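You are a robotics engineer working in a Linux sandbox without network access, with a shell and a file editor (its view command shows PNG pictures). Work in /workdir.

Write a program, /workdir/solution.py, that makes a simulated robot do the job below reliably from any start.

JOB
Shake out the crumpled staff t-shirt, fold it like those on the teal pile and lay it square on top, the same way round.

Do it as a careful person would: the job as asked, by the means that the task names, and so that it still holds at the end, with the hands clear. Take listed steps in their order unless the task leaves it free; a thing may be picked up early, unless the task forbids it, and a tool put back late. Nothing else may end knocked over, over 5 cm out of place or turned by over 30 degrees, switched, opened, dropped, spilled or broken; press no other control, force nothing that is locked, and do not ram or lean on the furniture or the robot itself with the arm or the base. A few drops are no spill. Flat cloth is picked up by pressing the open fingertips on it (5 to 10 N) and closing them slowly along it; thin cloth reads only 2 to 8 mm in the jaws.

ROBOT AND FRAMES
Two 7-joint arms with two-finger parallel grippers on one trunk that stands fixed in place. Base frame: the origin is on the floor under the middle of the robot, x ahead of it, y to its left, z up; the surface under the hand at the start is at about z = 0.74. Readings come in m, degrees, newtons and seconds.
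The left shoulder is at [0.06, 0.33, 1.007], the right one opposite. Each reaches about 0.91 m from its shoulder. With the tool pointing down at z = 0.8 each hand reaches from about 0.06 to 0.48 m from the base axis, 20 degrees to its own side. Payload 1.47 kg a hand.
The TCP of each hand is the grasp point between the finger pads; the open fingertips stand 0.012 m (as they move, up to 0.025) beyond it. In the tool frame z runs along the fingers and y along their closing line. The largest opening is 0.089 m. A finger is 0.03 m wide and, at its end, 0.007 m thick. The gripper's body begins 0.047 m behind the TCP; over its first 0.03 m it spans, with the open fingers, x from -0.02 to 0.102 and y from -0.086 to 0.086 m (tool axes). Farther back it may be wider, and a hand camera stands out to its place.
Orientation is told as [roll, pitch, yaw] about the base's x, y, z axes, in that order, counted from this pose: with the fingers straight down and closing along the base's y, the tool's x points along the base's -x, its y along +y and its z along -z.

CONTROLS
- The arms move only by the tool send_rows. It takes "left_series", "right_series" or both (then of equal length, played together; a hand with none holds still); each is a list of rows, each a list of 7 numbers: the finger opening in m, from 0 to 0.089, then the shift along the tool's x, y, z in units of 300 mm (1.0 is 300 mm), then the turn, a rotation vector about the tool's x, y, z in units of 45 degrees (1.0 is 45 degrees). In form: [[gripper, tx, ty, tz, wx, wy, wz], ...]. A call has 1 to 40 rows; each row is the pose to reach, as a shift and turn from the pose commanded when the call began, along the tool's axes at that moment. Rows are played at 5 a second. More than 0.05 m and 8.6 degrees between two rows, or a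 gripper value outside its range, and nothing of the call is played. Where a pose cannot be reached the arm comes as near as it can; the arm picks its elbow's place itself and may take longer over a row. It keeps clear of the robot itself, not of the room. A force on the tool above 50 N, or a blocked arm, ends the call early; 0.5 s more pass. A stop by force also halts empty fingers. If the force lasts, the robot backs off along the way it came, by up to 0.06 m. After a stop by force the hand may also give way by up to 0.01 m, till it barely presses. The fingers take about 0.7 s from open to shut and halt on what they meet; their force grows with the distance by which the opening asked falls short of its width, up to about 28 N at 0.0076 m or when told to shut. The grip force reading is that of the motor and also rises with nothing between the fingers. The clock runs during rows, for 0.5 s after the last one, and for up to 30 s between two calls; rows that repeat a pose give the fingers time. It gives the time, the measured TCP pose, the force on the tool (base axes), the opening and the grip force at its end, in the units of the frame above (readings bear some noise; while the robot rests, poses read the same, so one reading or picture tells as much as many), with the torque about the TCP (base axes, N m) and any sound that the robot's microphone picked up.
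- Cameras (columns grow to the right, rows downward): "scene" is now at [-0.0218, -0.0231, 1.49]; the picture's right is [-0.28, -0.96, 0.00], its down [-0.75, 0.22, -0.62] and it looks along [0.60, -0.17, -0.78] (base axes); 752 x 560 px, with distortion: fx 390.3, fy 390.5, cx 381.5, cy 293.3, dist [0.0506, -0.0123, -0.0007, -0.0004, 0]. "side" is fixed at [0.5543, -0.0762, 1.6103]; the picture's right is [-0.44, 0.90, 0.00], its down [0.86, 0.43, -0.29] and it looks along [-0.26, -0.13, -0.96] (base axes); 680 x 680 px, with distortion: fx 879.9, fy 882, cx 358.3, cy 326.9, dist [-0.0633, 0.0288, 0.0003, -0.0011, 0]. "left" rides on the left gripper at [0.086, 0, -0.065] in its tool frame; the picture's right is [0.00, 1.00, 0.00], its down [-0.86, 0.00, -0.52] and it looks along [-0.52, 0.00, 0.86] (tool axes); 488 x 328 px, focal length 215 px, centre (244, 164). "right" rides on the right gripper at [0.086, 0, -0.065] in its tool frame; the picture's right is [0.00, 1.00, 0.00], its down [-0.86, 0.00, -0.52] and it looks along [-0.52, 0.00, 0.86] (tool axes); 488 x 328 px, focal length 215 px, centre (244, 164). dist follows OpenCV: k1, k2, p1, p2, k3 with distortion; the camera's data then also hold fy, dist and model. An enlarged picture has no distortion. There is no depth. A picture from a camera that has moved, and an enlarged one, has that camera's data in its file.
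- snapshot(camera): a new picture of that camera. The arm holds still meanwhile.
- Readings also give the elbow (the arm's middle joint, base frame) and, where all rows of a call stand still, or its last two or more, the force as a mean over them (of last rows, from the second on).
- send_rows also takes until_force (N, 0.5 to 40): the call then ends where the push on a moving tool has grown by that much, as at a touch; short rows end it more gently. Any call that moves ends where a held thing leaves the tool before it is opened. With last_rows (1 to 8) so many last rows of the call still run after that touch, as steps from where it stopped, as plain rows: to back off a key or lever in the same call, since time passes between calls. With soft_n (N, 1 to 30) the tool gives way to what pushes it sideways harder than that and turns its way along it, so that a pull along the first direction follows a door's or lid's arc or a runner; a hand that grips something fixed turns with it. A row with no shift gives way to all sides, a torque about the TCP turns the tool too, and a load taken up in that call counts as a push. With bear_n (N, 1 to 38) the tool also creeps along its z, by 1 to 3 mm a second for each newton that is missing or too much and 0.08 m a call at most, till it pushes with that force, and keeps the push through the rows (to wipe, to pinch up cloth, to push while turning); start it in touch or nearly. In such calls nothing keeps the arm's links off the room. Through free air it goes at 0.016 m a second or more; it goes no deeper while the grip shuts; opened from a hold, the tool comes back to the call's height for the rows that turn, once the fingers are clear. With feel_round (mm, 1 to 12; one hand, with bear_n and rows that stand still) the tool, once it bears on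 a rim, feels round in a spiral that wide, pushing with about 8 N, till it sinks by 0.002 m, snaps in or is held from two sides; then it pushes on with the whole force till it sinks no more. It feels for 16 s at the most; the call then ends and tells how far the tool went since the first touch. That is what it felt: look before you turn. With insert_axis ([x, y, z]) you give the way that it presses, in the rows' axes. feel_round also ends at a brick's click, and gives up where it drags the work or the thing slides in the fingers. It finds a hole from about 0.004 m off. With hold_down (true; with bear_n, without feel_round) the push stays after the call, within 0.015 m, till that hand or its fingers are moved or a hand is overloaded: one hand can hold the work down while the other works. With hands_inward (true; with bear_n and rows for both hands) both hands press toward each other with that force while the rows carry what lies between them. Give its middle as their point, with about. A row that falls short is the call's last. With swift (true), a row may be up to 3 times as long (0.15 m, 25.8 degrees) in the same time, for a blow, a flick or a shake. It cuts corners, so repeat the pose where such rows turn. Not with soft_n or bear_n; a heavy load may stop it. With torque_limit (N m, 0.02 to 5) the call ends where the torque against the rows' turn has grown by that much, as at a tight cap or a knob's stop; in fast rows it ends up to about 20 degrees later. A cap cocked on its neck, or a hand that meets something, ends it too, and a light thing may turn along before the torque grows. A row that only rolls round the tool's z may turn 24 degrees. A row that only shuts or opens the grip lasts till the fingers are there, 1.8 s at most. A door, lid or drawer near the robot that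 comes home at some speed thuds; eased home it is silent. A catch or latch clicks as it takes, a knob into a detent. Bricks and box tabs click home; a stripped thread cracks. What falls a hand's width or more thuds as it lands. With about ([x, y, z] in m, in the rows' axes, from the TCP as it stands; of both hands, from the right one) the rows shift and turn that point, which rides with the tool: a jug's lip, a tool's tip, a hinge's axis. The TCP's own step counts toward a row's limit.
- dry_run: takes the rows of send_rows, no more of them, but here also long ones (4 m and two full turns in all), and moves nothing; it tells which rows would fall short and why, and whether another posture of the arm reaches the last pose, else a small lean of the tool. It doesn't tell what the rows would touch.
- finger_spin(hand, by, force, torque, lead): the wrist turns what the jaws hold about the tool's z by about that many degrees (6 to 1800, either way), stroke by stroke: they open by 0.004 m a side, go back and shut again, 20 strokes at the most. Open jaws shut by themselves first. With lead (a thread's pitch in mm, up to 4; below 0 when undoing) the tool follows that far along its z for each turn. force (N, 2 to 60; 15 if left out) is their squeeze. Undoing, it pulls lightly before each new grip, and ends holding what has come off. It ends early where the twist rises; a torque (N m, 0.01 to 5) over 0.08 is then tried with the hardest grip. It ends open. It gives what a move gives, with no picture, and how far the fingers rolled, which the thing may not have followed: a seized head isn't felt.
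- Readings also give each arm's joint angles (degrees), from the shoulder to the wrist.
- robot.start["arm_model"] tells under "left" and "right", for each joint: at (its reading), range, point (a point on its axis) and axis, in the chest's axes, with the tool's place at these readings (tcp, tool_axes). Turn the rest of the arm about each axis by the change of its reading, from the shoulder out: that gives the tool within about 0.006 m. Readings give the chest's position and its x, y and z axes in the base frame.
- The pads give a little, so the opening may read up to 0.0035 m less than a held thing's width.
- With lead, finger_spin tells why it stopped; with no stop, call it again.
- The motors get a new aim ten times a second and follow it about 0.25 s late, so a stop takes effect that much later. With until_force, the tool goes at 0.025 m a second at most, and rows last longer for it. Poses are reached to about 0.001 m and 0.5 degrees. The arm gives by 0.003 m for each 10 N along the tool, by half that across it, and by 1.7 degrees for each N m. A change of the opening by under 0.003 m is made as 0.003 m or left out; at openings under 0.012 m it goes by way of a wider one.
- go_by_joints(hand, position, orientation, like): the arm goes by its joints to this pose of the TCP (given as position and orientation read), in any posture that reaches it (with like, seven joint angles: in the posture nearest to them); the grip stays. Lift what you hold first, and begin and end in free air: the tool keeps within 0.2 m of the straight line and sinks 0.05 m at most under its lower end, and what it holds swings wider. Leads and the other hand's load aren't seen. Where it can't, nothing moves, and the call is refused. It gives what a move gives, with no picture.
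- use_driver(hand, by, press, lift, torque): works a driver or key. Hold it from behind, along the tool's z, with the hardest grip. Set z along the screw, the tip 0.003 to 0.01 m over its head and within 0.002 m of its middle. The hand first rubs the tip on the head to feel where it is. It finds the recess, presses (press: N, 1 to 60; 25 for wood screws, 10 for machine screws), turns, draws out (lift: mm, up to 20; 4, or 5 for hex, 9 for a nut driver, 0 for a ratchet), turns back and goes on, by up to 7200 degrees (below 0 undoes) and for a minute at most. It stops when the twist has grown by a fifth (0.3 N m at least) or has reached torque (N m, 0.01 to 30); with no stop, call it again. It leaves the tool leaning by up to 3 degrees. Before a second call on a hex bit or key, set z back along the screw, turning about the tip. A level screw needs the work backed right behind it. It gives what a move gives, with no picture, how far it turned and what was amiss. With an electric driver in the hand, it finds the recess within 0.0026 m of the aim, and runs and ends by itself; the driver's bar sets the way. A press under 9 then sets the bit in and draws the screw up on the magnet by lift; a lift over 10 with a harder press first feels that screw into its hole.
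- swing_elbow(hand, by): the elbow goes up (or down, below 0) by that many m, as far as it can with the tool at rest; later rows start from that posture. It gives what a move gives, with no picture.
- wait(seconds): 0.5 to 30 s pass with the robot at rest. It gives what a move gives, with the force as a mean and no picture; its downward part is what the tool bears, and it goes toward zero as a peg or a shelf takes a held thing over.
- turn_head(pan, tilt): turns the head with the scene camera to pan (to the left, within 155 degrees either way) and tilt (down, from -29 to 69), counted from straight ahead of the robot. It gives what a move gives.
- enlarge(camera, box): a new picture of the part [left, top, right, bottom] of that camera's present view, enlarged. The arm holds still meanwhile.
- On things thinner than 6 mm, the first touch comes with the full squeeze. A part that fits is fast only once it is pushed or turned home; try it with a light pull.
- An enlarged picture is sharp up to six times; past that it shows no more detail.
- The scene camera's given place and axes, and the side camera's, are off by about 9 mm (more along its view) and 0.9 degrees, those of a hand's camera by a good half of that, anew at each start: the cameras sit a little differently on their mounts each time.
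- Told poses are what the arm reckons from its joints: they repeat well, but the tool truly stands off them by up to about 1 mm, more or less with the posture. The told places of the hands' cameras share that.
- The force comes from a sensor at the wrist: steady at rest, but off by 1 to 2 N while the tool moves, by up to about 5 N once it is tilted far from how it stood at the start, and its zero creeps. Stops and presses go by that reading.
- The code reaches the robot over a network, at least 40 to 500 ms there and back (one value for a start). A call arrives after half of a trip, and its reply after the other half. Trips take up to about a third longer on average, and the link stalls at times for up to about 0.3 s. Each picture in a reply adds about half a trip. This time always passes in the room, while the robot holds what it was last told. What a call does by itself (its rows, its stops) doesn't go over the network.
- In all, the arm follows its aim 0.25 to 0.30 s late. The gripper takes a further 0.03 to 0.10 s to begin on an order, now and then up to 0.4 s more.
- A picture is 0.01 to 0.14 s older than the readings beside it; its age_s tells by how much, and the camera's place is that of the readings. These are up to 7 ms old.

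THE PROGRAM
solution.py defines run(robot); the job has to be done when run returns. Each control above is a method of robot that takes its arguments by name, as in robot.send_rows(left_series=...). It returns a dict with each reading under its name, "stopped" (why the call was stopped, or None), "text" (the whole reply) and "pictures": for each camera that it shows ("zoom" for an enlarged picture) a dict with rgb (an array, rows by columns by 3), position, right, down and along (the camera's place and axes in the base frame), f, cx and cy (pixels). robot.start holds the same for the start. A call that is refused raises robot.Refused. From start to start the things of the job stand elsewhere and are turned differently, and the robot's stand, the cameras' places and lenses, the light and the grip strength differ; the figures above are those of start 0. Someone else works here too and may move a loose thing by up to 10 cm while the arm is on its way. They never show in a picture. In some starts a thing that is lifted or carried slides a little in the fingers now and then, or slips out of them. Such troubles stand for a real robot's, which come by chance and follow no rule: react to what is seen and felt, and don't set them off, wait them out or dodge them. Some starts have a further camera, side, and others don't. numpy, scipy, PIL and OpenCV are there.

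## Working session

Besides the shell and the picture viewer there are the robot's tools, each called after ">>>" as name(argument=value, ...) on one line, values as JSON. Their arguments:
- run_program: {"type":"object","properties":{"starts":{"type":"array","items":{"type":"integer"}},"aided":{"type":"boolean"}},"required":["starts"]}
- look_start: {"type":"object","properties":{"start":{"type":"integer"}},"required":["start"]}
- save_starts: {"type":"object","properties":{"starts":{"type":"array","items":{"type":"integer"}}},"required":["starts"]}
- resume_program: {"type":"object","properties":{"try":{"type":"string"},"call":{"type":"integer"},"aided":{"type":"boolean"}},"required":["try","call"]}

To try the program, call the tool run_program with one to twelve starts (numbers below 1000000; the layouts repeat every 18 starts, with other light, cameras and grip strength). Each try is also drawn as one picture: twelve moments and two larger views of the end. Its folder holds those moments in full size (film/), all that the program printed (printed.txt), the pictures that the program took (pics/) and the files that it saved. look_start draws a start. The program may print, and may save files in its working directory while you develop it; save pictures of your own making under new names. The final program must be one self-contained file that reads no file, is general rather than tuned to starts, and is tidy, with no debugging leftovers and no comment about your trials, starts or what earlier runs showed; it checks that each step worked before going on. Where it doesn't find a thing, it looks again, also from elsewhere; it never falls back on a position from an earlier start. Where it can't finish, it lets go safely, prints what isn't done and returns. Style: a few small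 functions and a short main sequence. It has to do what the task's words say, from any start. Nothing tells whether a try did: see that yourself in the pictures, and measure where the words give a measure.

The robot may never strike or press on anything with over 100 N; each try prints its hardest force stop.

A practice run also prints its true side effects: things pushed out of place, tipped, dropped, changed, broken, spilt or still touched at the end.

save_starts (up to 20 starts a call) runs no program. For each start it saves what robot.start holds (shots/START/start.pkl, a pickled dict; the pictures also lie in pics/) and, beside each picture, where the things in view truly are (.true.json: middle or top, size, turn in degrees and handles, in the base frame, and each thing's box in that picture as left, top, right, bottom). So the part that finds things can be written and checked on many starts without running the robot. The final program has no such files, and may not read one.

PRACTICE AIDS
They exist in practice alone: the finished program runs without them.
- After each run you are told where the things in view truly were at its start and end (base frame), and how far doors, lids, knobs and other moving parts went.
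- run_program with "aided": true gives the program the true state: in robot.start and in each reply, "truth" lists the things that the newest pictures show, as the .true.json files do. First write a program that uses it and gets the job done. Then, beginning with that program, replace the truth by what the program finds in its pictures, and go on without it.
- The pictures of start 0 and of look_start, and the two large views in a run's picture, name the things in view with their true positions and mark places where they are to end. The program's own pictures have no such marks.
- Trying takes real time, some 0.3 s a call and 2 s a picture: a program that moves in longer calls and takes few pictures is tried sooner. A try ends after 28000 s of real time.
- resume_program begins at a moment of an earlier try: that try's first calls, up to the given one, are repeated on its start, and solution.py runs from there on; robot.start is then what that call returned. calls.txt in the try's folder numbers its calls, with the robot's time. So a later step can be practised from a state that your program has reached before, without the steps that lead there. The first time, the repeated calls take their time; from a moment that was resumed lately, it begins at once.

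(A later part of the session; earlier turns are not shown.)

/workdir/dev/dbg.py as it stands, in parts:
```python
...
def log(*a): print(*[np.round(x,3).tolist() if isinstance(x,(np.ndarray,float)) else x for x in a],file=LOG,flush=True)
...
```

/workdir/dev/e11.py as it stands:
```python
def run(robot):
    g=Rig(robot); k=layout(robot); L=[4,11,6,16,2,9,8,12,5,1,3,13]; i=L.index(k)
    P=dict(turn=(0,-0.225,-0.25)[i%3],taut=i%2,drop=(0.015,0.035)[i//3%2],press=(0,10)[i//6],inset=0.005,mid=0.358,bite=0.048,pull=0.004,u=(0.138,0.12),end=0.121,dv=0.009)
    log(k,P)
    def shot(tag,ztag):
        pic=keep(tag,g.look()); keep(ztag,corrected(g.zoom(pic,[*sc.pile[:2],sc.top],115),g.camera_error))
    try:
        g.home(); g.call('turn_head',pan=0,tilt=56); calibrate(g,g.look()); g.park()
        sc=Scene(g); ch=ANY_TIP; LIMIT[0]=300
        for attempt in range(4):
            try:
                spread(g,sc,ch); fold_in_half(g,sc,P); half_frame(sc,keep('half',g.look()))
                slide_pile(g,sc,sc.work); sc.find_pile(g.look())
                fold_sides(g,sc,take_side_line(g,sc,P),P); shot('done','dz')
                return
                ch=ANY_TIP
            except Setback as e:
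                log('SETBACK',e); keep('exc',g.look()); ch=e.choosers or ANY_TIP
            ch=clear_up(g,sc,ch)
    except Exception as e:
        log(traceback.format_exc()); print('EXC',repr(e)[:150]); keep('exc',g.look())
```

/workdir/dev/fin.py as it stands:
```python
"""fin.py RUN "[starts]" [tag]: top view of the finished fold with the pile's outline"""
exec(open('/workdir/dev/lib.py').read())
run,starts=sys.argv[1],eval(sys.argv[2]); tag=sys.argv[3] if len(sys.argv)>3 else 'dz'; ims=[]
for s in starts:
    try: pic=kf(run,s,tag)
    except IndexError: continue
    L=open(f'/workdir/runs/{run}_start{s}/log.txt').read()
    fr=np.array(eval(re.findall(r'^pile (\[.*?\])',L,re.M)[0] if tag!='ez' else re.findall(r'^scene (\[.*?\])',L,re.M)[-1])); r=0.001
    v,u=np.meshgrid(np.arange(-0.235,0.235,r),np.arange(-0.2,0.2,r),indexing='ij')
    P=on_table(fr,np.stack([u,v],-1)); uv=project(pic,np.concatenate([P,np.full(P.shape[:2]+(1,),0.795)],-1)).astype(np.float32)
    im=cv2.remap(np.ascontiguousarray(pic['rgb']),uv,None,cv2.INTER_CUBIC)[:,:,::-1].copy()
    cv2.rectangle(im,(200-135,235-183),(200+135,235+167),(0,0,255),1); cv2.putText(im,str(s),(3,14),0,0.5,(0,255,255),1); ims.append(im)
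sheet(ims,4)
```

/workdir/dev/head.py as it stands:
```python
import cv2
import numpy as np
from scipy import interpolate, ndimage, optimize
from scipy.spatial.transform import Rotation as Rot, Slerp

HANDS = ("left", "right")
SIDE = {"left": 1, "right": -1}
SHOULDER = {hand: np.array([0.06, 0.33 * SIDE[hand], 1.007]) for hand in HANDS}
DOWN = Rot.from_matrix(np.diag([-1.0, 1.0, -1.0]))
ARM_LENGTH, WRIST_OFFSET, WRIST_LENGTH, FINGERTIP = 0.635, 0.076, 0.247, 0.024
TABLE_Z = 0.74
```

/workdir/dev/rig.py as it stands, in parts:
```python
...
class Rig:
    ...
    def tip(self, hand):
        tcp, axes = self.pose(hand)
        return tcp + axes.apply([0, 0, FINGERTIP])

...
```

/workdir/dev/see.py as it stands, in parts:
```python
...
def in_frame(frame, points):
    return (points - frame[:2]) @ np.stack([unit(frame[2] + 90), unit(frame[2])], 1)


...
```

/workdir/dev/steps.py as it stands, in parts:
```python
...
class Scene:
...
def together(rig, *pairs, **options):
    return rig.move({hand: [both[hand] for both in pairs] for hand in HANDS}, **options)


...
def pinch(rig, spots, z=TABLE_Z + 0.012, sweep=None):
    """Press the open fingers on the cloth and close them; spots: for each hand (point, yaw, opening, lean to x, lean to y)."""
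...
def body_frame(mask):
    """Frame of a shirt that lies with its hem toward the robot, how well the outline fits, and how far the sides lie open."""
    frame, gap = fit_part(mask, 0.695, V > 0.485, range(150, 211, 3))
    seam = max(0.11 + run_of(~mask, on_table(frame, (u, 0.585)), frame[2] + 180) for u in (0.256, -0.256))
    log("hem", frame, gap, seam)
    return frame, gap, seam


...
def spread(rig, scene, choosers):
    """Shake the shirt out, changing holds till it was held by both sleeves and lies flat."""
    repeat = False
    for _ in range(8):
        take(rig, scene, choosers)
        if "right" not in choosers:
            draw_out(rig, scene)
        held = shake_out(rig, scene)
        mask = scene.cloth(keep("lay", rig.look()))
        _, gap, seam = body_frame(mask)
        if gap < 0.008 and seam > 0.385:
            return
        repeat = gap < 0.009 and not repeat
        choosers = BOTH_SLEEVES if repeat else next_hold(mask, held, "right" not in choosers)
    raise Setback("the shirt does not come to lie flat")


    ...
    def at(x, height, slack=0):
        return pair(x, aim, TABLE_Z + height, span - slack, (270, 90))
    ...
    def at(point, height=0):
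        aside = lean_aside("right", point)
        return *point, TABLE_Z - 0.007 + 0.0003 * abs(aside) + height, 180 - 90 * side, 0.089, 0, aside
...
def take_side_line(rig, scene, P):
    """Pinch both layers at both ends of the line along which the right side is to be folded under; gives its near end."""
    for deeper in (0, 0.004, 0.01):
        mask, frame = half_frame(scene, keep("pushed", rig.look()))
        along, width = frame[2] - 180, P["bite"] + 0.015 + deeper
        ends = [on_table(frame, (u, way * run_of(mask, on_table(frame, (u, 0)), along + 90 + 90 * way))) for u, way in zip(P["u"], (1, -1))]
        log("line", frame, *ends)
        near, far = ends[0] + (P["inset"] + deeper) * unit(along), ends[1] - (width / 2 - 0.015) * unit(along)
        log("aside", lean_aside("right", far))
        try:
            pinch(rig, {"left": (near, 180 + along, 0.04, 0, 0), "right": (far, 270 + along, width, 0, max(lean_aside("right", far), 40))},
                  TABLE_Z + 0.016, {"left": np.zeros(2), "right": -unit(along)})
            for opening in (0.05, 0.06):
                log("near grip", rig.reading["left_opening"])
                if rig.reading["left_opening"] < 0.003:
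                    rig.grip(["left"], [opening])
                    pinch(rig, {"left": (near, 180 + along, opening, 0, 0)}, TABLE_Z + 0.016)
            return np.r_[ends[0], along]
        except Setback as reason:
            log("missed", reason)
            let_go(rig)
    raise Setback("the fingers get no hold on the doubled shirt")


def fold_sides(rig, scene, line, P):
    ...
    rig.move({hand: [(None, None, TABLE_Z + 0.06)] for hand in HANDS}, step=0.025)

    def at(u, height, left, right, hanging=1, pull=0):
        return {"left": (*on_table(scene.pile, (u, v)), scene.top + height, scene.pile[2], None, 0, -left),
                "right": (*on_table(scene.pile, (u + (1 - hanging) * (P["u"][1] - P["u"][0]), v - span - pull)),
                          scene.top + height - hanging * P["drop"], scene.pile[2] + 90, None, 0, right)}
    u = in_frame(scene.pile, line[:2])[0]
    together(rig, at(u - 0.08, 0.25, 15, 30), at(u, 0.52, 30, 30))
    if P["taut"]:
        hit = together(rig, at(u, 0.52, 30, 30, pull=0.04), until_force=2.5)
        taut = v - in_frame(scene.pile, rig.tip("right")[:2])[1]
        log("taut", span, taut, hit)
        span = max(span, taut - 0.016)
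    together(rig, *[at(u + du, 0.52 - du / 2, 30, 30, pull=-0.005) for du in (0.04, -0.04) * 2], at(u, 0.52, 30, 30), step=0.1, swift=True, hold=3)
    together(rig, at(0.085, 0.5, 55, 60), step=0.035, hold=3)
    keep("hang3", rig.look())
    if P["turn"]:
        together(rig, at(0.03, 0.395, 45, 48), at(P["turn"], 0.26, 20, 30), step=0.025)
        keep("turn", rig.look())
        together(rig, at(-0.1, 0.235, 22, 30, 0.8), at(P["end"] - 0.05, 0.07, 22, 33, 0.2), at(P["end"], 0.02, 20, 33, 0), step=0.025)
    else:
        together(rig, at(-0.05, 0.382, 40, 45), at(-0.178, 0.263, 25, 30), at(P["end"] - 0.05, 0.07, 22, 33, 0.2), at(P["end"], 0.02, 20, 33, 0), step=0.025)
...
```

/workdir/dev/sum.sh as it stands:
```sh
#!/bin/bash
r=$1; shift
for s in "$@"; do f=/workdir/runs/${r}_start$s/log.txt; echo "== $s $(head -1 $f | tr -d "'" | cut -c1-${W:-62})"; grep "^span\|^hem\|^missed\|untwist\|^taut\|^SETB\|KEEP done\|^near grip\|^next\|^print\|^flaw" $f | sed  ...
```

View /workdir/dev/m.png

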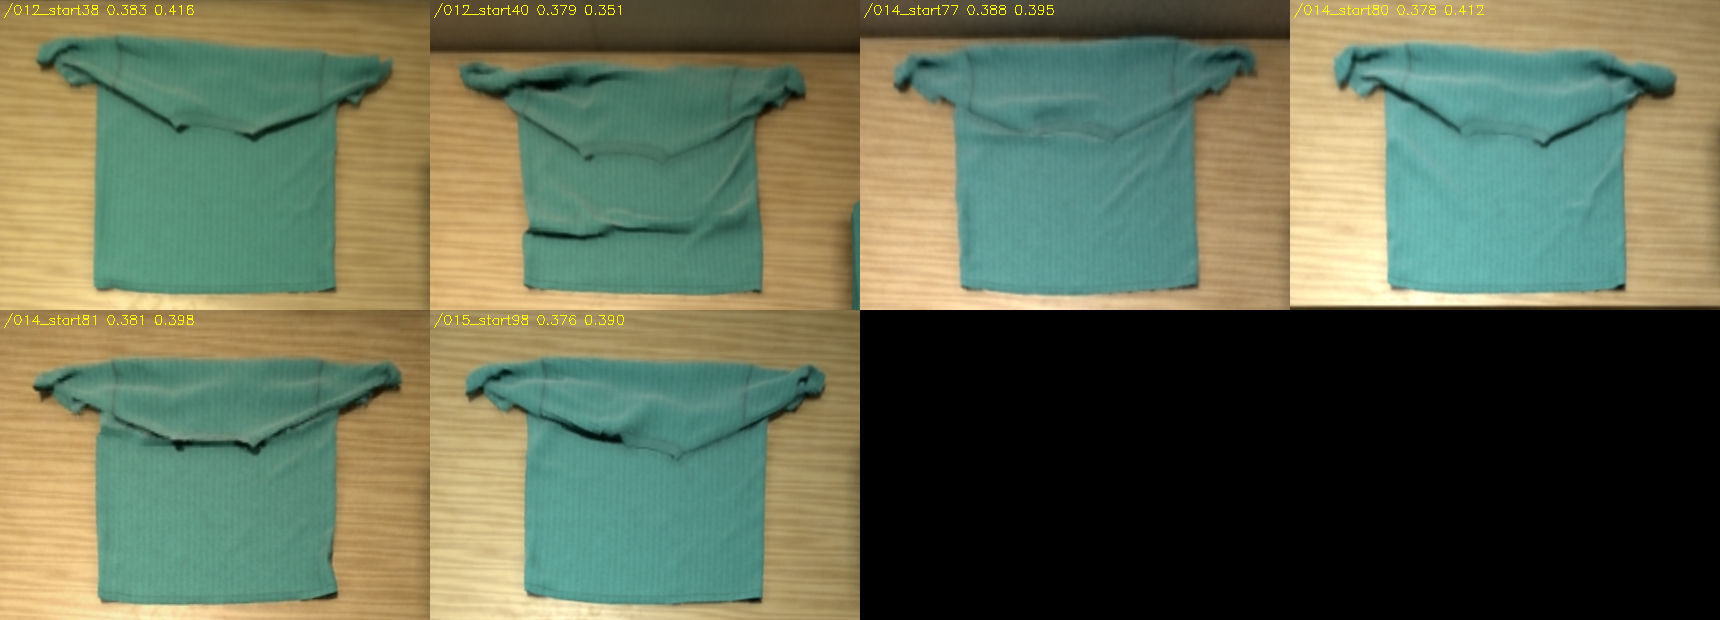

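```bash
cd /workdir && cp dev/steps.py dev/steps15.py && python3 - <<'E'
s=open('dev/steps.py').read()
s=s.replace('seam = max(0.11 + run_of','seam = min(0.11 + run_of').replace('if gap < 0.008 and seam > 0.385:','if gap < 0.008 and seam > 0.382:')
s=s.replace('''pinch(rig, {"left": (near, 180 + along, 0.04, 0, 0), "right"''','''pinch(rig, {"left": (near, 180 + along, P["open"], 0, 0), "right"''')
s=s.replace('''    if P["taut"]:
        hit = together(rig, at(u, 0.52, 30, 30, pull=0.04), until_force=2.5)
        taut = v - in_frame(scene.pile, rig.tip("right")[:2])[1]
        log("taut", span, taut, hit)
        span = max(span, taut - 0.016)
''','')
open('dev/steps.py','w').write(s)
e=open('dev/e11.py').read()
import re
e=re.sub(r"P=dict\(.*\)\n","P=dict(open=(0.04,0.05)[i%2],turn=(0,-0.245)[i//2%2],drop=(0,0.008,0.016)[i//4],press=10,inset=0.011,mid=0.353,bite=0.055,pull=0.004,u=(0.138,0.12),end=0.121,dv=0.006)\n",e,1)
e=e.replace("LIMIT[0]=300","LIMIT[0]=285")
open('dev/e12.py','w').write(e)
E
cat dev/e12.py | head -5; dev/mk.sh dev/head.py dev/see.py dev/rig.py dev/steps.py dev/dbg.py dev/e12.py; python3 -c "import ast;ast.parse(open('solution.py').read())"
```

```text
def run(robot):
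    g=Rig(robot); k=layout(robot); L=[4,11,6,16,2,9,8,12,5,1,3,13]; i=L.index(k)
    P=dict(open=(0.04,0.05)[i%2],turn=(0,-0.245)[i//2%2],drop=(0,0.008,0.016)[i//4],press=10,inset=0.011,mid=0.353,bite=0.055,pull=0.004,u=(0.138,0.12),end=0.121,dv=0.006)
    log(k,P)
    def shot(tag,ztag):
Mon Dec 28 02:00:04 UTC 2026<stdin>:13: DeprecationWarning: 'count' is passed as positional argument
```

>>> run_program(starts=[112,119,114,124,110,117,116,120,113,109,111,121], aided=true)

```text
start 112: the program ran to its end; ended at 263 s after 90 calls; force stops 0; side effects: shirt pile was pushed out of place; picture: runs/016_start112/film.png
truly, at the start (base frame, m): teal staff t-shirt middle [0.467, 0.002, 0.782], its own corners (two of the hem, then the upper outer ends) [[0.433, 0.055, 0.742], [0.376, -0.005, 0.741], [0.511, -0.056, 0.741], [0.354, 0.105, 0.741]], the middle of its top edge [0.494, 0.009, 0.748], 13% lying open; folded teal t-shirt middle [0.425, -0.424, 0.769], turned -89.0 degrees; folded teal t-shirt middle [0.431, -0.432, 0.749], turned -91.0 degrees
truly, at the end (base frame, m): teal staff t-shirt middle [0.433, -0.183, 0.793], its own corners (two of the hem, then the upper outer ends) [[0.608, -0.098, 0.781], [0.584, -0.281, 0.788], [0.467, -0.168, 0.798], [0.505, -0.22, 0.78]], the middle of its top edge [0.593, -0.187, 0.789], 27% lying open

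start 119: the program ran to its end; ended at 199 s after 76 calls; force stops 0; side effects: shirt pile was pushed out of place; picture: runs/016_start119/film.png
truly, at the start (base frame, m): teal staff t-shirt middle [0.472, -0.066, 0.782], its own corners (two of the hem, then the upper outer ends) [[0.471, -0.003, 0.742], [0.391, -0.024, 0.741], [0.479, -0.137, 0.741], [0.43, 0.082, 0.741]], the middle of its top edge [0.499, -0.073, 0.748], 13% lying open; folded teal t-shirt middle [0.425, -0.524, 0.769], turned -89.0 degrees; folded teal t-shirt middle [0.431, -0.532, 0.749], turned -91.0 degrees
truly, at the end (base frame, m): teal staff t-shirt middle [0.423, -0.176, 0.794], its own corners (two of the hem, then the upper outer ends) [[0.53, -0.191, 0.781], [0.564, -0.217, 0.781], [0.481, -0.138, 0.796], [0.497, -0.226, 0.78]], the middle of its top edge [0.597, -0.18, 0.783], 27% lying open

start 114: the program ran to its end; ended at 245 s after 93 calls; force stops 0; side effects: shirt pile was pushed out of place; picture: runs/016_start114/film.png
truly, at the start (base frame, m): teal staff t-shirt middle [0.416, 0.263, 0.782], its own corners (two of the hem, then the upper outer ends) [[0.39, 0.321, 0.742], [0.325, 0.269, 0.741], [0.451, 0.2, 0.741], [0.319, 0.382, 0.741]], the middle of its top edge [0.444, 0.267, 0.748], 13% lying open; folded teal t-shirt middle [0.425, -0.224, 0.769], turned -89.0 degrees; folded teal t-shirt middle [0.431, -0.232, 0.749], turned -91.0 degrees
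truly, at the end (base frame, m): teal staff t-shirt middle [0.393, -0.165, 0.79], its own corners (two of the hem, then the upper outer ends) [[0.569, -0.107, 0.781], [0.576, -0.279, 0.781], [0.406, -0.123, 0.791], [0.445, -0.202, 0.78]], the middle of its top edge [0.553, -0.161, 0.786], 28% lying open

start 124: the program ran to its end; ended at 183 s after 76 calls; force stops 0; side effects: shirt pile was pushed out of place; picture: runs/016_start124/film.png
truly, at the start (base frame, m): teal staff t-shirt middle [0.493, 0.122, 0.782], its own corners (two of the hem, then the upper outer ends) [[0.459, 0.175, 0.742], [0.402, 0.115, 0.741], [0.536, 0.064, 0.741], [0.38, 0.226, 0.741]], the middle of its top edge [0.52, 0.129, 0.748], 13% lying open; folded teal t-shirt middle [0.425, -0.324, 0.769], turned -89.0 degrees; folded teal t-shirt middle [0.431, -0.332, 0.749], turned -91.0 degrees
truly, at the end (base frame, m): teal staff t-shirt middle [0.406, -0.176, 0.793], its own corners (two of the hem, then the upper outer ends) [[0.499, -0.168, 0.793], [0.534, -0.229, 0.781], [0.439, -0.149, 0.801], [0.503, -0.226, 0.78]], the middle of its top edge [0.583, -0.194, 0.782], 28% lying open

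start 110: the program ran to its end; ended at 298 s after 94 calls; force stops 0; side effects: none; picture: runs/016_start110/film.png
truly, at the start (base frame, m): teal staff t-shirt middle [0.503, -0.037, 0.782], its own corners (two of the hem, then the upper outer ends) [[0.492, 0.025, 0.742], [0.417, -0.007, 0.741], [0.52, -0.107, 0.741], [0.44, 0.103, 0.741]], the middle of its top edge [0.53, -0.041, 0.748], 13% lying open; folded teal t-shirt middle [0.475, -0.524, 0.769], turned -89.0 degrees; folded teal t-shirt middle [0.481, -0.532, 0.749], turned -91.0 degrees
truly, at the end (base frame, m): teal staff t-shirt middle [0.722, 0.082, 0.751], its own corners (two of the hem, then the upper outer ends) [[0.598, -0.27, 0.742], [0.787, -0.218, 0.742], [0.707, 0.248, 0.749], [0.501, 0.275, 0.745]], the middle of its top edge [0.799, 0.329, 0.749], 54% lying open; folded teal t-shirt middle [0.475, -0.524, 0.769], turned -89.0 degrees; folded teal t-shirt middle [0.481, -0.532, 0.749], turned -91.0 degrees
EXC TimeUp()

start 117: the program ran to its end; ended at 288 s after 95 calls; force stops 0; side effects: none; picture: runs/016_start117/film.png
truly, at the start (base frame, m): teal staff t-shirt middle [0.536, -0.155, 0.782], its own corners (two of the hem, then the upper outer ends) [[0.505, -0.101, 0.742], [0.445, -0.158, 0.741], [0.577, -0.215, 0.741], [0.429, -0.046, 0.741]], the middle of its top edge [0.563, -0.15, 0.748], 13% lying open; folded teal t-shirt middle [0.525, -0.524, 0.769], turned -89.0 degrees; folded teal t-shirt middle [0.531, -0.532, 0.749], turned -91.0 degrees
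truly, at the end (base frame, m): teal staff t-shirt middle [0.73, -0.032, 0.754], its own corners (two of the hem, then the upper outer ends) [[0.802, 0.409, 0.742], [0.705, 0.002, 0.777], [0.772, -0.265, 0.745], [0.535, -0.017, 0.741]], the middle of its top edge [0.776, -0.289, 0.777], 31% lying open
EXC TimeUp()

start 116: the program ran to its end; ended at 244 s after 92 calls; force stops 0; side effects: shirt pile was pushed out of place; picture: runs/016_start116/film.png
truly, at the start (base frame, m): teal staff t-shirt middle [0.634, -0.169, 0.782], its own corners (two of the hem, then the upper outer ends) [[0.621, -0.107, 0.742], [0.547, -0.143, 0.741], [0.655, -0.238, 0.741], [0.565, -0.032, 0.741]], the middle of its top edge [0.662, -0.172, 0.748], 13% lying open; folded teal t-shirt middle [0.575, -0.574, 0.769], turned -89.0 degrees; folded teal t-shirt middle [0.581, -0.582, 0.749], turned -91.0 degrees
truly, at the end (base frame, m): teal staff t-shirt middle [0.539, -0.226, 0.793], its own corners (two of the hem, then the upper outer ends) [[0.598, -0.211, 0.785], [0.655, -0.255, 0.783], [0.601, -0.205, 0.798], [0.637, -0.283, 0.78]], the middle of its top edge [0.723, -0.238, 0.781], 28% lying open

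start 120: the program ran to its end; ended at 299 s after 90 calls; force stops 0; side effects: staff shirt is still touched; picture: runs/016_start120/film.png
truly, at the start (base frame, m): teal staff t-shirt middle [0.654, -0.165, 0.782], its own corners (two of the hem, then the upper outer ends) [[0.649, -0.102, 0.742], [0.57, -0.128, 0.741], [0.665, -0.236, 0.741], [0.604, -0.02, 0.741]], the middle of its top edge [0.681, -0.171, 0.748], 13% lying open; folded teal t-shirt middle [0.625, -0.624, 0.769], turned -89.0 degrees
truly, at the end (base frame, m): teal staff t-shirt middle [0.547, 0.126, 0.766], its own corners (two of the hem, then the upper outer ends) [[0.565, -0.191, 0.742], [0.582, 0.105, 0.741], [0.553, 0.47, 0.907], [0.564, -0.059, 0.741]], the middle of its top edge [0.572, 0.147, 0.76], 31% lying open
EXC TimeUp()

start 113: the program ran to its end; ended at 246 s after 89 calls; force stops 0; side effects: shirt pile was pushed out of place; picture: runs/016_start113/film.png
truly, at the start (base frame, m): teal staff t-shirt middle [0.495, 0.028, 0.782], its own corners (two of the hem, then the upper outer ends) [[0.47, 0.086, 0.742], [0.404, 0.037, 0.741], [0.528, -0.036, 0.741], [0.401, 0.15, 0.741]], the middle of its top edge [0.522, 0.031, 0.748], 13% lying open; folded teal t-shirt middle [0.425, -0.424, 0.769], turned -89.0 degrees; folded teal t-shirt middle [0.431, -0.432, 0.749], turned -91.0 degrees
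truly, at the end (base frame, m): teal staff t-shirt middle [0.405, -0.179, 0.796], its own corners (two of the hem, then the upper outer ends) [[0.488, -0.213, 0.788], [0.522, -0.189, 0.784], [0.443, -0.143, 0.797], [0.462, -0.231, 0.787]], the middle of its top edge [0.591, -0.178, 0.783], 27% lying open

start 109: the program ran to its end; ended at 235 s after 87 calls; force stops 0; side effects: shirt pile was pushed out of place; picture: runs/016_start109/film.png
truly, at the start (base frame, m): teal staff t-shirt middle [0.449, 0.064, 0.782], its own corners (two of the hem, then the upper outer ends) [[0.41, 0.113, 0.742], [0.36, 0.048, 0.741], [0.498, 0.011, 0.741], [0.326, 0.156, 0.741]], the middle of its top edge [0.475, 0.074, 0.748], 13% lying open; folded teal t-shirt middle [0.425, -0.424, 0.769], turned -89.0 degrees; folded teal t-shirt middle [0.431, -0.432, 0.749], turned -91.0 degrees
truly, at the end (base frame, m): teal staff t-shirt middle [0.43, -0.183, 0.793], its own corners (two of the hem, then the upper outer ends) [[0.582, -0.129, 0.781], [0.596, -0.251, 0.786], [0.462, -0.13, 0.788], [0.495, -0.222, 0.78]], the middle of its top edge [0.595, -0.192, 0.786], 27% lying open

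start 111: the program ran to its end; ended at 213 s after 76 calls; force stops 0; side effects: shirt pile was pushed out of place; picture: runs/016_start111/film.png
truly, at the start (base frame, m): teal staff t-shirt middle [0.511, -0.049, 0.782], its own corners (two of the hem, then the upper outer ends) [[0.499, 0.013, 0.742], [0.424, -0.022, 0.741], [0.53, -0.119, 0.741], [0.445, 0.089, 0.741]], the middle of its top edge [0.539, -0.052, 0.748], 13% lying open; folded teal t-shirt middle [0.475, -0.474, 0.769], turned -89.0 degrees; folded teal t-shirt middle [0.481, -0.482, 0.749], turned -91.0 degrees
truly, at the end (base frame, m): teal staff t-shirt middle [0.421, -0.195, 0.793], its own corners (two of the hem, then the upper outer ends) [[0.501, -0.2, 0.797], [0.535, -0.242, 0.781], [0.471, -0.184, 0.801], [0.473, -0.26, 0.79]], the middle of its top edge [0.607, -0.19, 0.781], 28% lying open

start 121: the program ran to its end; ended at 205 s after 76 calls; force stops 0; side effects: shirt pile was pushed out of place; picture: runs/016_start121/film.png
truly, at the start (base frame, m): teal staff t-shirt middle [0.557, -0.032, 0.782], its own corners (two of the hem, then the upper outer ends) [[0.527, 0.024, 0.742], [0.466, -0.033, 0.741], [0.597, -0.092, 0.741], [0.451, 0.079, 0.741]], the middle of its top edge [0.584, -0.026, 0.748], 13% lying open; folded teal t-shirt middle [0.525, -0.474, 0.769], turned -89.0 degrees; folded teal t-shirt middle [0.531, -0.482, 0.749], turned -91.0 degrees
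truly, at the end (base frame, m): teal staff t-shirt middle [0.483, -0.207, 0.793], its own corners (two of the hem, then the upper outer ends) [[0.562, -0.194, 0.799], [0.603, -0.271, 0.781], [0.517, -0.165, 0.8], [0.553, -0.265, 0.78]], the middle of its top edge [0.658, -0.214, 0.781], 27% lying open
```

```bash
cd /workdir; S="112 119 114 124 110 117 116 120 113 109 111 121"; W=50 dev/sum.sh 016 $S; python3 dev/fin.py 016 "[112,119,114,124,110,117,116,120,113,109,111,121]" dz
```

```text
== 112 4 {open: 0.04, turn: 0, drop: 0, press: 10, inset:
span 0.787;hem 0.015 0.154;next 0.384 0.642 left;span 0.719;hem 0.008 0.386;print 200 0.152 [0.338, 0.346];print 201 0.152 [0.338, 0.346];near grip 0.006;KEEP done; o0.0028 o0.0044
== 119 11 {open: 0.05, turn: 0, drop: 0, press: 10, inset
span 0.635;hem 0.004 0.409;hem 0.004 0.407;print 327 0.15 [0.347, 0.351];print 330 0.15 [0.347, 0.351];near grip 0.004;KEEP done; o0.0036 o0.0044
== 114 6 {open: 0.04, turn: -0.245, drop: 0, press: 10, i
span 0.661;hem 0.005 0.396;untwist refused right it found no way there; nothing moved [-121.1, -6;missed the right hand holds no cloth;hem 0.005 0.368;untwist refused right it found no way there; nothing moved [-124.1, -6;print 241 0.14 [0.34, 0.338];print 225 0.142 [0.338, 0.338];near grip 0.002;near grip 0.009;KEEP done; o0.0075 o0.0043
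== 124 16 {open: 0.05, turn: -0.245, drop: 0, press: 10, 
span 0.676;hem 0.003 0.39;print 211 0.162 [0.353, 0.346];print 210 0.164 [0.353, 0.346];near grip 0.004;KEEP done; o0.0041 o0.0056
== 110 2 {open: 0.04, turn: 0, drop: 0.008, press: 10, in
span 0.677;hem 0.004 0.368;span 0.701;hem 0.003 0.378;next 0.461 0.589 left;SETBACK the right hand holds no cloth;span 0.563;
== 117 9 {open: 0.05, turn: 0, drop: 0.008, press: 10, in
span 0.648;hem 0.003 0.364;span 0.675;hem 0.003 0.368;next 0.446 0.662 right;span 0.682;hem 0.014 0.11;next 0.296 0.465 right;span 0.738;
== 116 8 {open: 0.04, turn: -0.245, drop: 0.008, press: 1
span 0.673;hem 0.004 0.367;span 0.713;hem 0.003 0.42;print 198 0.175 [0.362, 0.364];print 197 0.175 [0.364, 0.364];near grip 0.004;KEEP done; o0.0036 o0.0048
== 120 12 {open: 0.05, turn: -0.245, drop: 0.008, press: 
span 0.611;hem 0.01 0.417;next 0.46 0.557 right;span 0.636;hem 0.013 0.11;next 0.371 0.57 left;span 0.7;hem 0.015 0.124;next 0.287 0.514 left;
== 113 5 {open: 0.04, turn: 0, drop: 0.016, press: 10, in
span 0.745;hem 0.015 0.217;next 0.349 0.6 left;span 0.694;hem 0.005 0.405;print 210 0.164 [0.35, 0.346];near grip 0.005;KEEP done; o0.0028 o0.0038
== 109 1 {open: 0.05, turn: 0, drop: 0.016, press: 10, in
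span 0.757;hem 0.014 0.216;next 0.36 0.563 left;span 0.696;hem 0.006 0.386;print 379 0.144 [0.35, 0.352];print 378 0.144 [0.35, 0.351];near grip 0.004;KEEP done; o0.0032 o0.0048
== 111 3 {open: 0.04, turn: -0.245, drop: 0.016, press: 1
span 0.68;hem 0.004 0.399;print 243 0.156 [0.352, 0.352];print 241 0.156 [0.352, 0.352];near grip 0.005;KEEP done; o0.0036 o0.0036
== 121 13 {open: 0.05, turn: -0.245, drop: 0.016, press: 
span 0.66;hem 0.003 0.401;print 440 0.142 [0.348, 0.348];print 445 0.142 [0.348, 0.35];near grip 0.005;KEEP done; o0.003 o0.0046
```

View /workdir/dev/m.png

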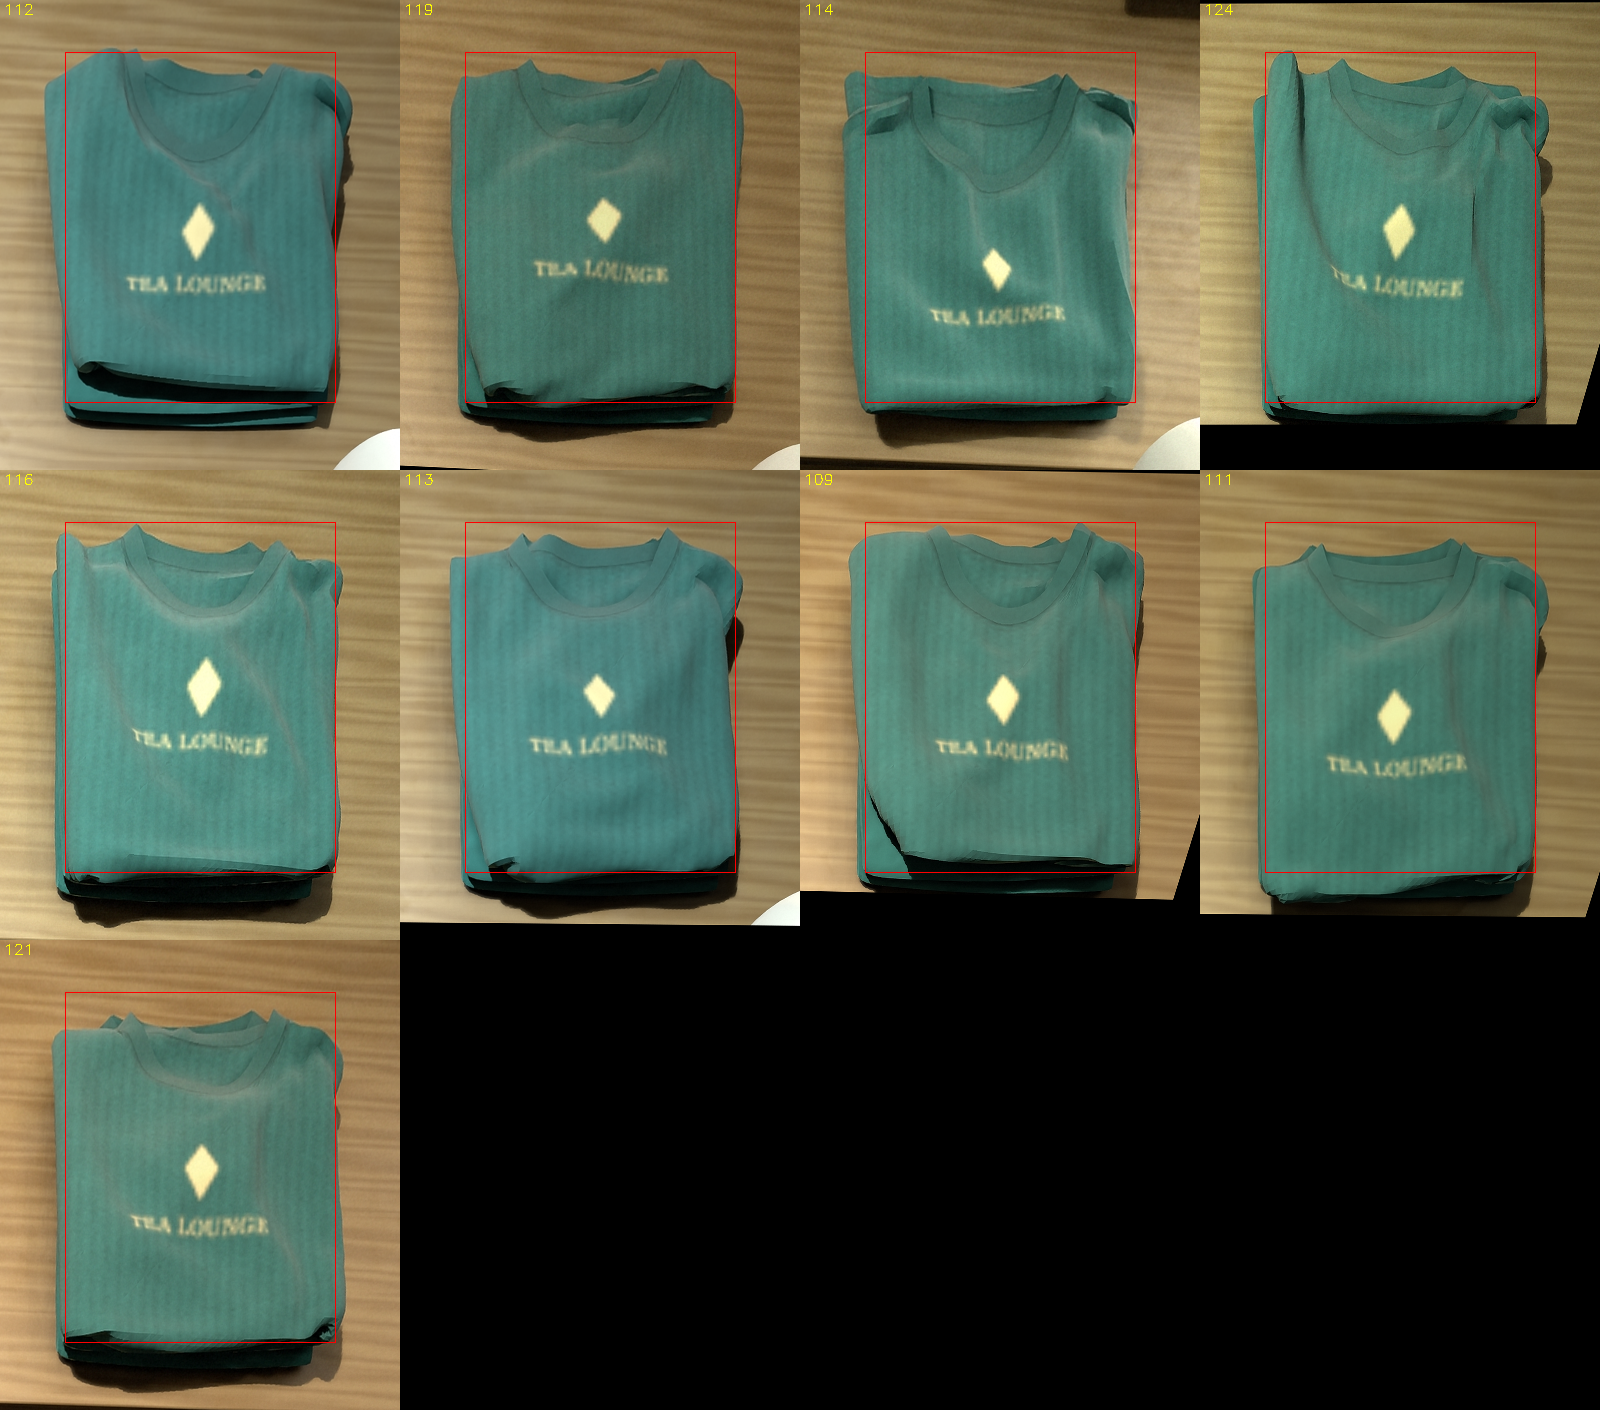

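```bash
cd /workdir && python3 dev/lays.py 016 "[110,117,116,120,114]" take,lay 0.55
```

```text
(no output)
```

View /workdir/dev/m.png

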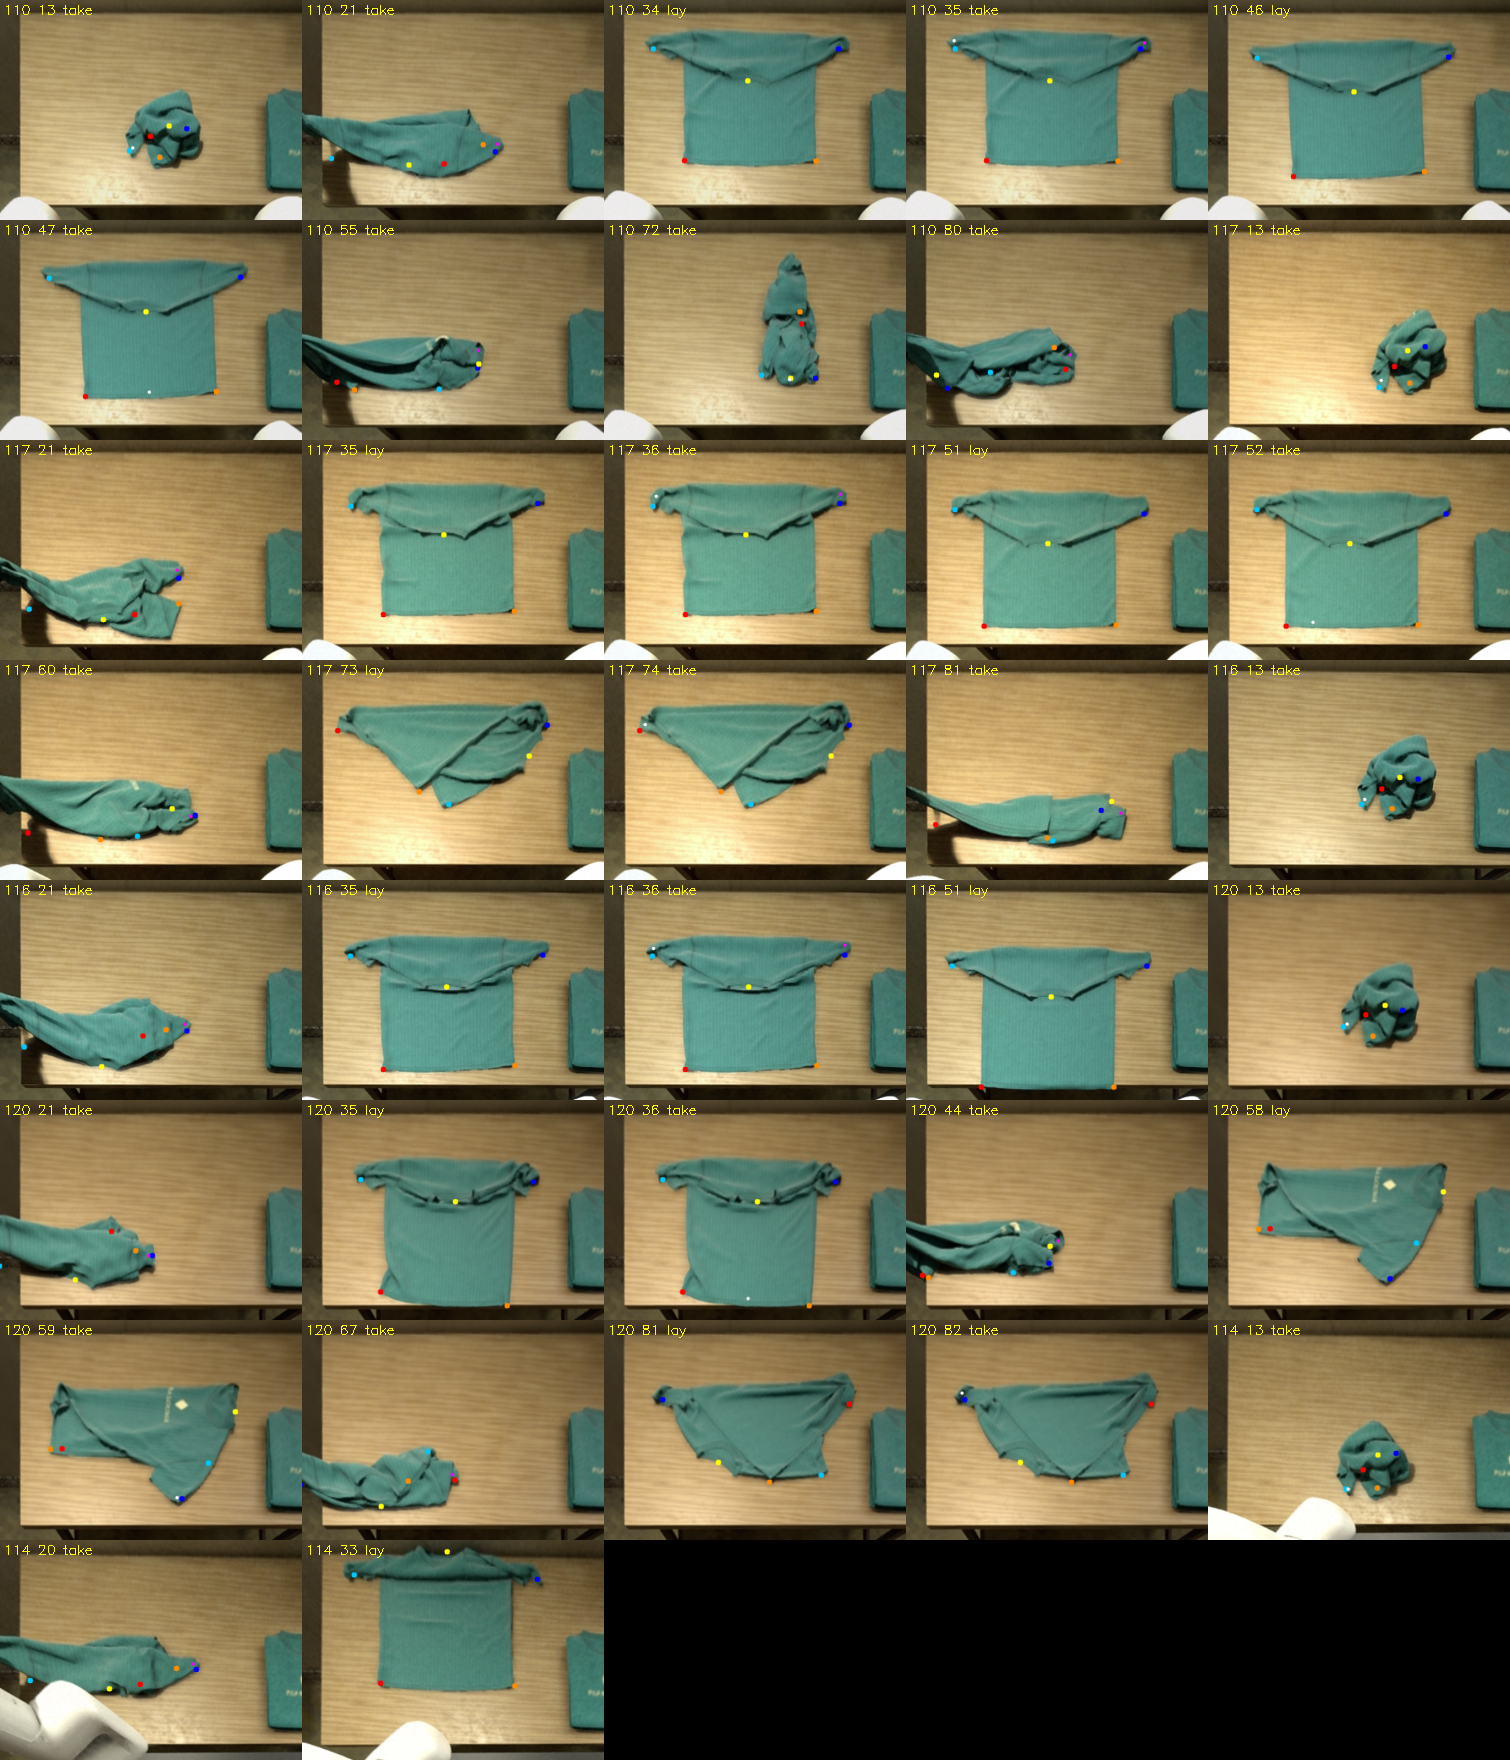

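```bash
cd /workdir && cat > dev/tru.py <<'E'
"""tru.py RUN: true extremes of finished folds in my pile frame (x far positive)"""
exec(open('/workdir/dev/lib.py').read())
for d in sorted(glob.glob(f'/workdir/runs/{sys.argv[1]}_*')):
    L=open(d+'/log.txt').read()
    for m in re.finditer('KEEP done',L):
        H=L[:m.start()]; fr=np.array(eval(re.findall(r'^pile (\[.*?\])',H,re.M)[-1]))
        T=re.findall(r'TRUE (\[\[.*?\]\]) (\[.*?\]) (\S+) (\S+) C (\[\[.*?\]\]) (\[.*?\])',H)
        if not T: continue
        T=T[-1]; C=in_frame(fr,np.array(eval(T[4]))[:,:2])*(1,-1); n=in_frame(fr,np.array(eval(T[1]))[:2])*(1,-1)
        near=C[C[:,1]<0]; far=C[C[:,1]>0]; near=near[np.argsort(near[:,0])]; far=far[np.argsort(far[:,0])]
        tips=re.findall(r'^print .*(\[.*\])',H,re.M)
        print(d.split('/')[-1],'near',(near*1000).round().astype(int).tolist(),'far',(far*1000).round().astype(int).tolist(),'neck',(n*1000).round().astype(int),'len %.3f'%(n[1]+0.015-near[:,1].min()),'top',T[3],tips[-1:] )
E
python3 dev/tru.py 016; python3 dev/tru.py 015 | grep "t95\|t91\|t93\|t103\|t101"; python3 dev/tru.py 013
```

```text
016_start109 near [[-98, -151], [134, -156]] far [[-151, 152], [148, 153]] neck [ 12 169] len 0.340 top 0.83 ['[0.35, 0.351]']
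016_start111 near [[-130, -189], [121, -175]] far [[-139, 138], [140, 116]] neck [ -4 149] len 0.353 top 0.822 ['[0.352, 0.352]']
016_start112 near [[-122, -135], [123, -159]] far [[-155, 153], [155, 146]] neck [  6 168] len 0.342 top 0.825 ['[0.338, 0.346]']
016_start113 near [[-113, -162], [129, -153]] far [[-149, 152], [132, 137]] neck [ -4 168] len 0.345 top 0.828 ['[0.35, 0.346]']
016_start114 near [[-136, -170], [130, -171]] far [[-148, 166], [152, 146]] neck [  0 145] len 0.331 top 0.817 ['[0.338, 0.338]']
016_start116 near [[-121, -175], [135, -161]] far [[-141, 164], [148, 138]] neck [ 11 166] len 0.356 top 0.822 ['[0.364, 0.364]']
016_start119 near [[-117, -156], [131, -153]] far [[-140, 155], [142, 140]] neck [  5 165] len 0.336 top 0.826 ['[0.347, 0.351]']
016_start121 near [[-134, -161], [129, -164]] far [[-147, 143], [137, 130]] neck [  7 155] len 0.334 top 0.823 ['[0.348, 0.35]']
016_start124 near [[-118, -166], [132, -171]] far [[-131, 159], [138, 120]] neck [ 15 159] len 0.345 top 0.826 ['[0.353, 0.346]']
015_start101 near [[-128, -164], [141, -140]] far [[-139, 170], [142, 142]] neck [ 19 179] len 0.358 top 0.832 ['[0.352, 0.357]']
015_start103 near [[-127, -206], [135, -168]] far [[-137, 119], [132, 123]] neck [ -4 142] len 0.363 top 0.826 ['[0.349, 0.352]']
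015_start91 near [[-121, -192], [130, -160]] far [[-137, 131], [127, 142]] neck [-14 153] len 0.361 top 0.821 ['[0.347, 0.358]']
015_start93 near [[-113, -197], [124, -174]] far [[-107, 146], [142, 134]] neck [ -7 156] len 0.368 top 0.824 ['[0.351, 0.363]']
015_start95 near [[-136, -170], [133, -146]] far [[-134, 159], [141, 147]] neck [-11 175] len 0.360 top 0.827 ['[0.353, 0.365]']
013_start55 near [[-112, -164], [121, -163]] far [[-118, 161], [146, 145]] neck [ -7 163] len 0.342 top 0.835 []
013_start56 near [[-89, -177], [132, -170]] far [[-132, 148], [152, 124]] neck [  2 160] len 0.352 top 0.831 []
013_start57 near [[-130, -156], [134, -170]] far [[-150, 152], [152, 123]] neck [  0 163] len 0.348 top 0.832 []
013_start58 near [[-125, -154], [126, -150]] far [[-152, 155], [156, 155]] neck [ -4 167] len 0.336 top 0.818 []
013_start59 near [[-130, -152], [129, -160]] far [[-148, 149], [147, 130]] neck [-12 163] len 0.338 top 0.819 []
013_start62 near [[-129, -171], [126, -160]] far [[-131, 139], [137, 142]] neck [ -8 144] len 0.330 top 0.825 []
013_start63 near [[-114, -159], [130, -172]] far [[-138, 160], [156, 116]] neck [  0 161] len 0.348 top 0.821 []
013_start65 near [[-87, -189], [122, -169]] far [[-123, 163], [141, 130]] neck [ 13 161] len 0.365 top 0.835 []
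013_start66 near [[-111, -177], [122, -167]] far [[-155, 148], [133, 125]] neck [ -7 158] len 0.350 top 0.825 []
013_start67 near [[-117, -163], [125, -166]] far [[-143, 149], [165, 110]] neck [  4 162] len 0.343 top 0.831 []
013_start70 near [[-124, -184], [134, -170]] far [[-126, 141], [134, 132]] neck [-14 143] len 0.343 top 0.822 []
```

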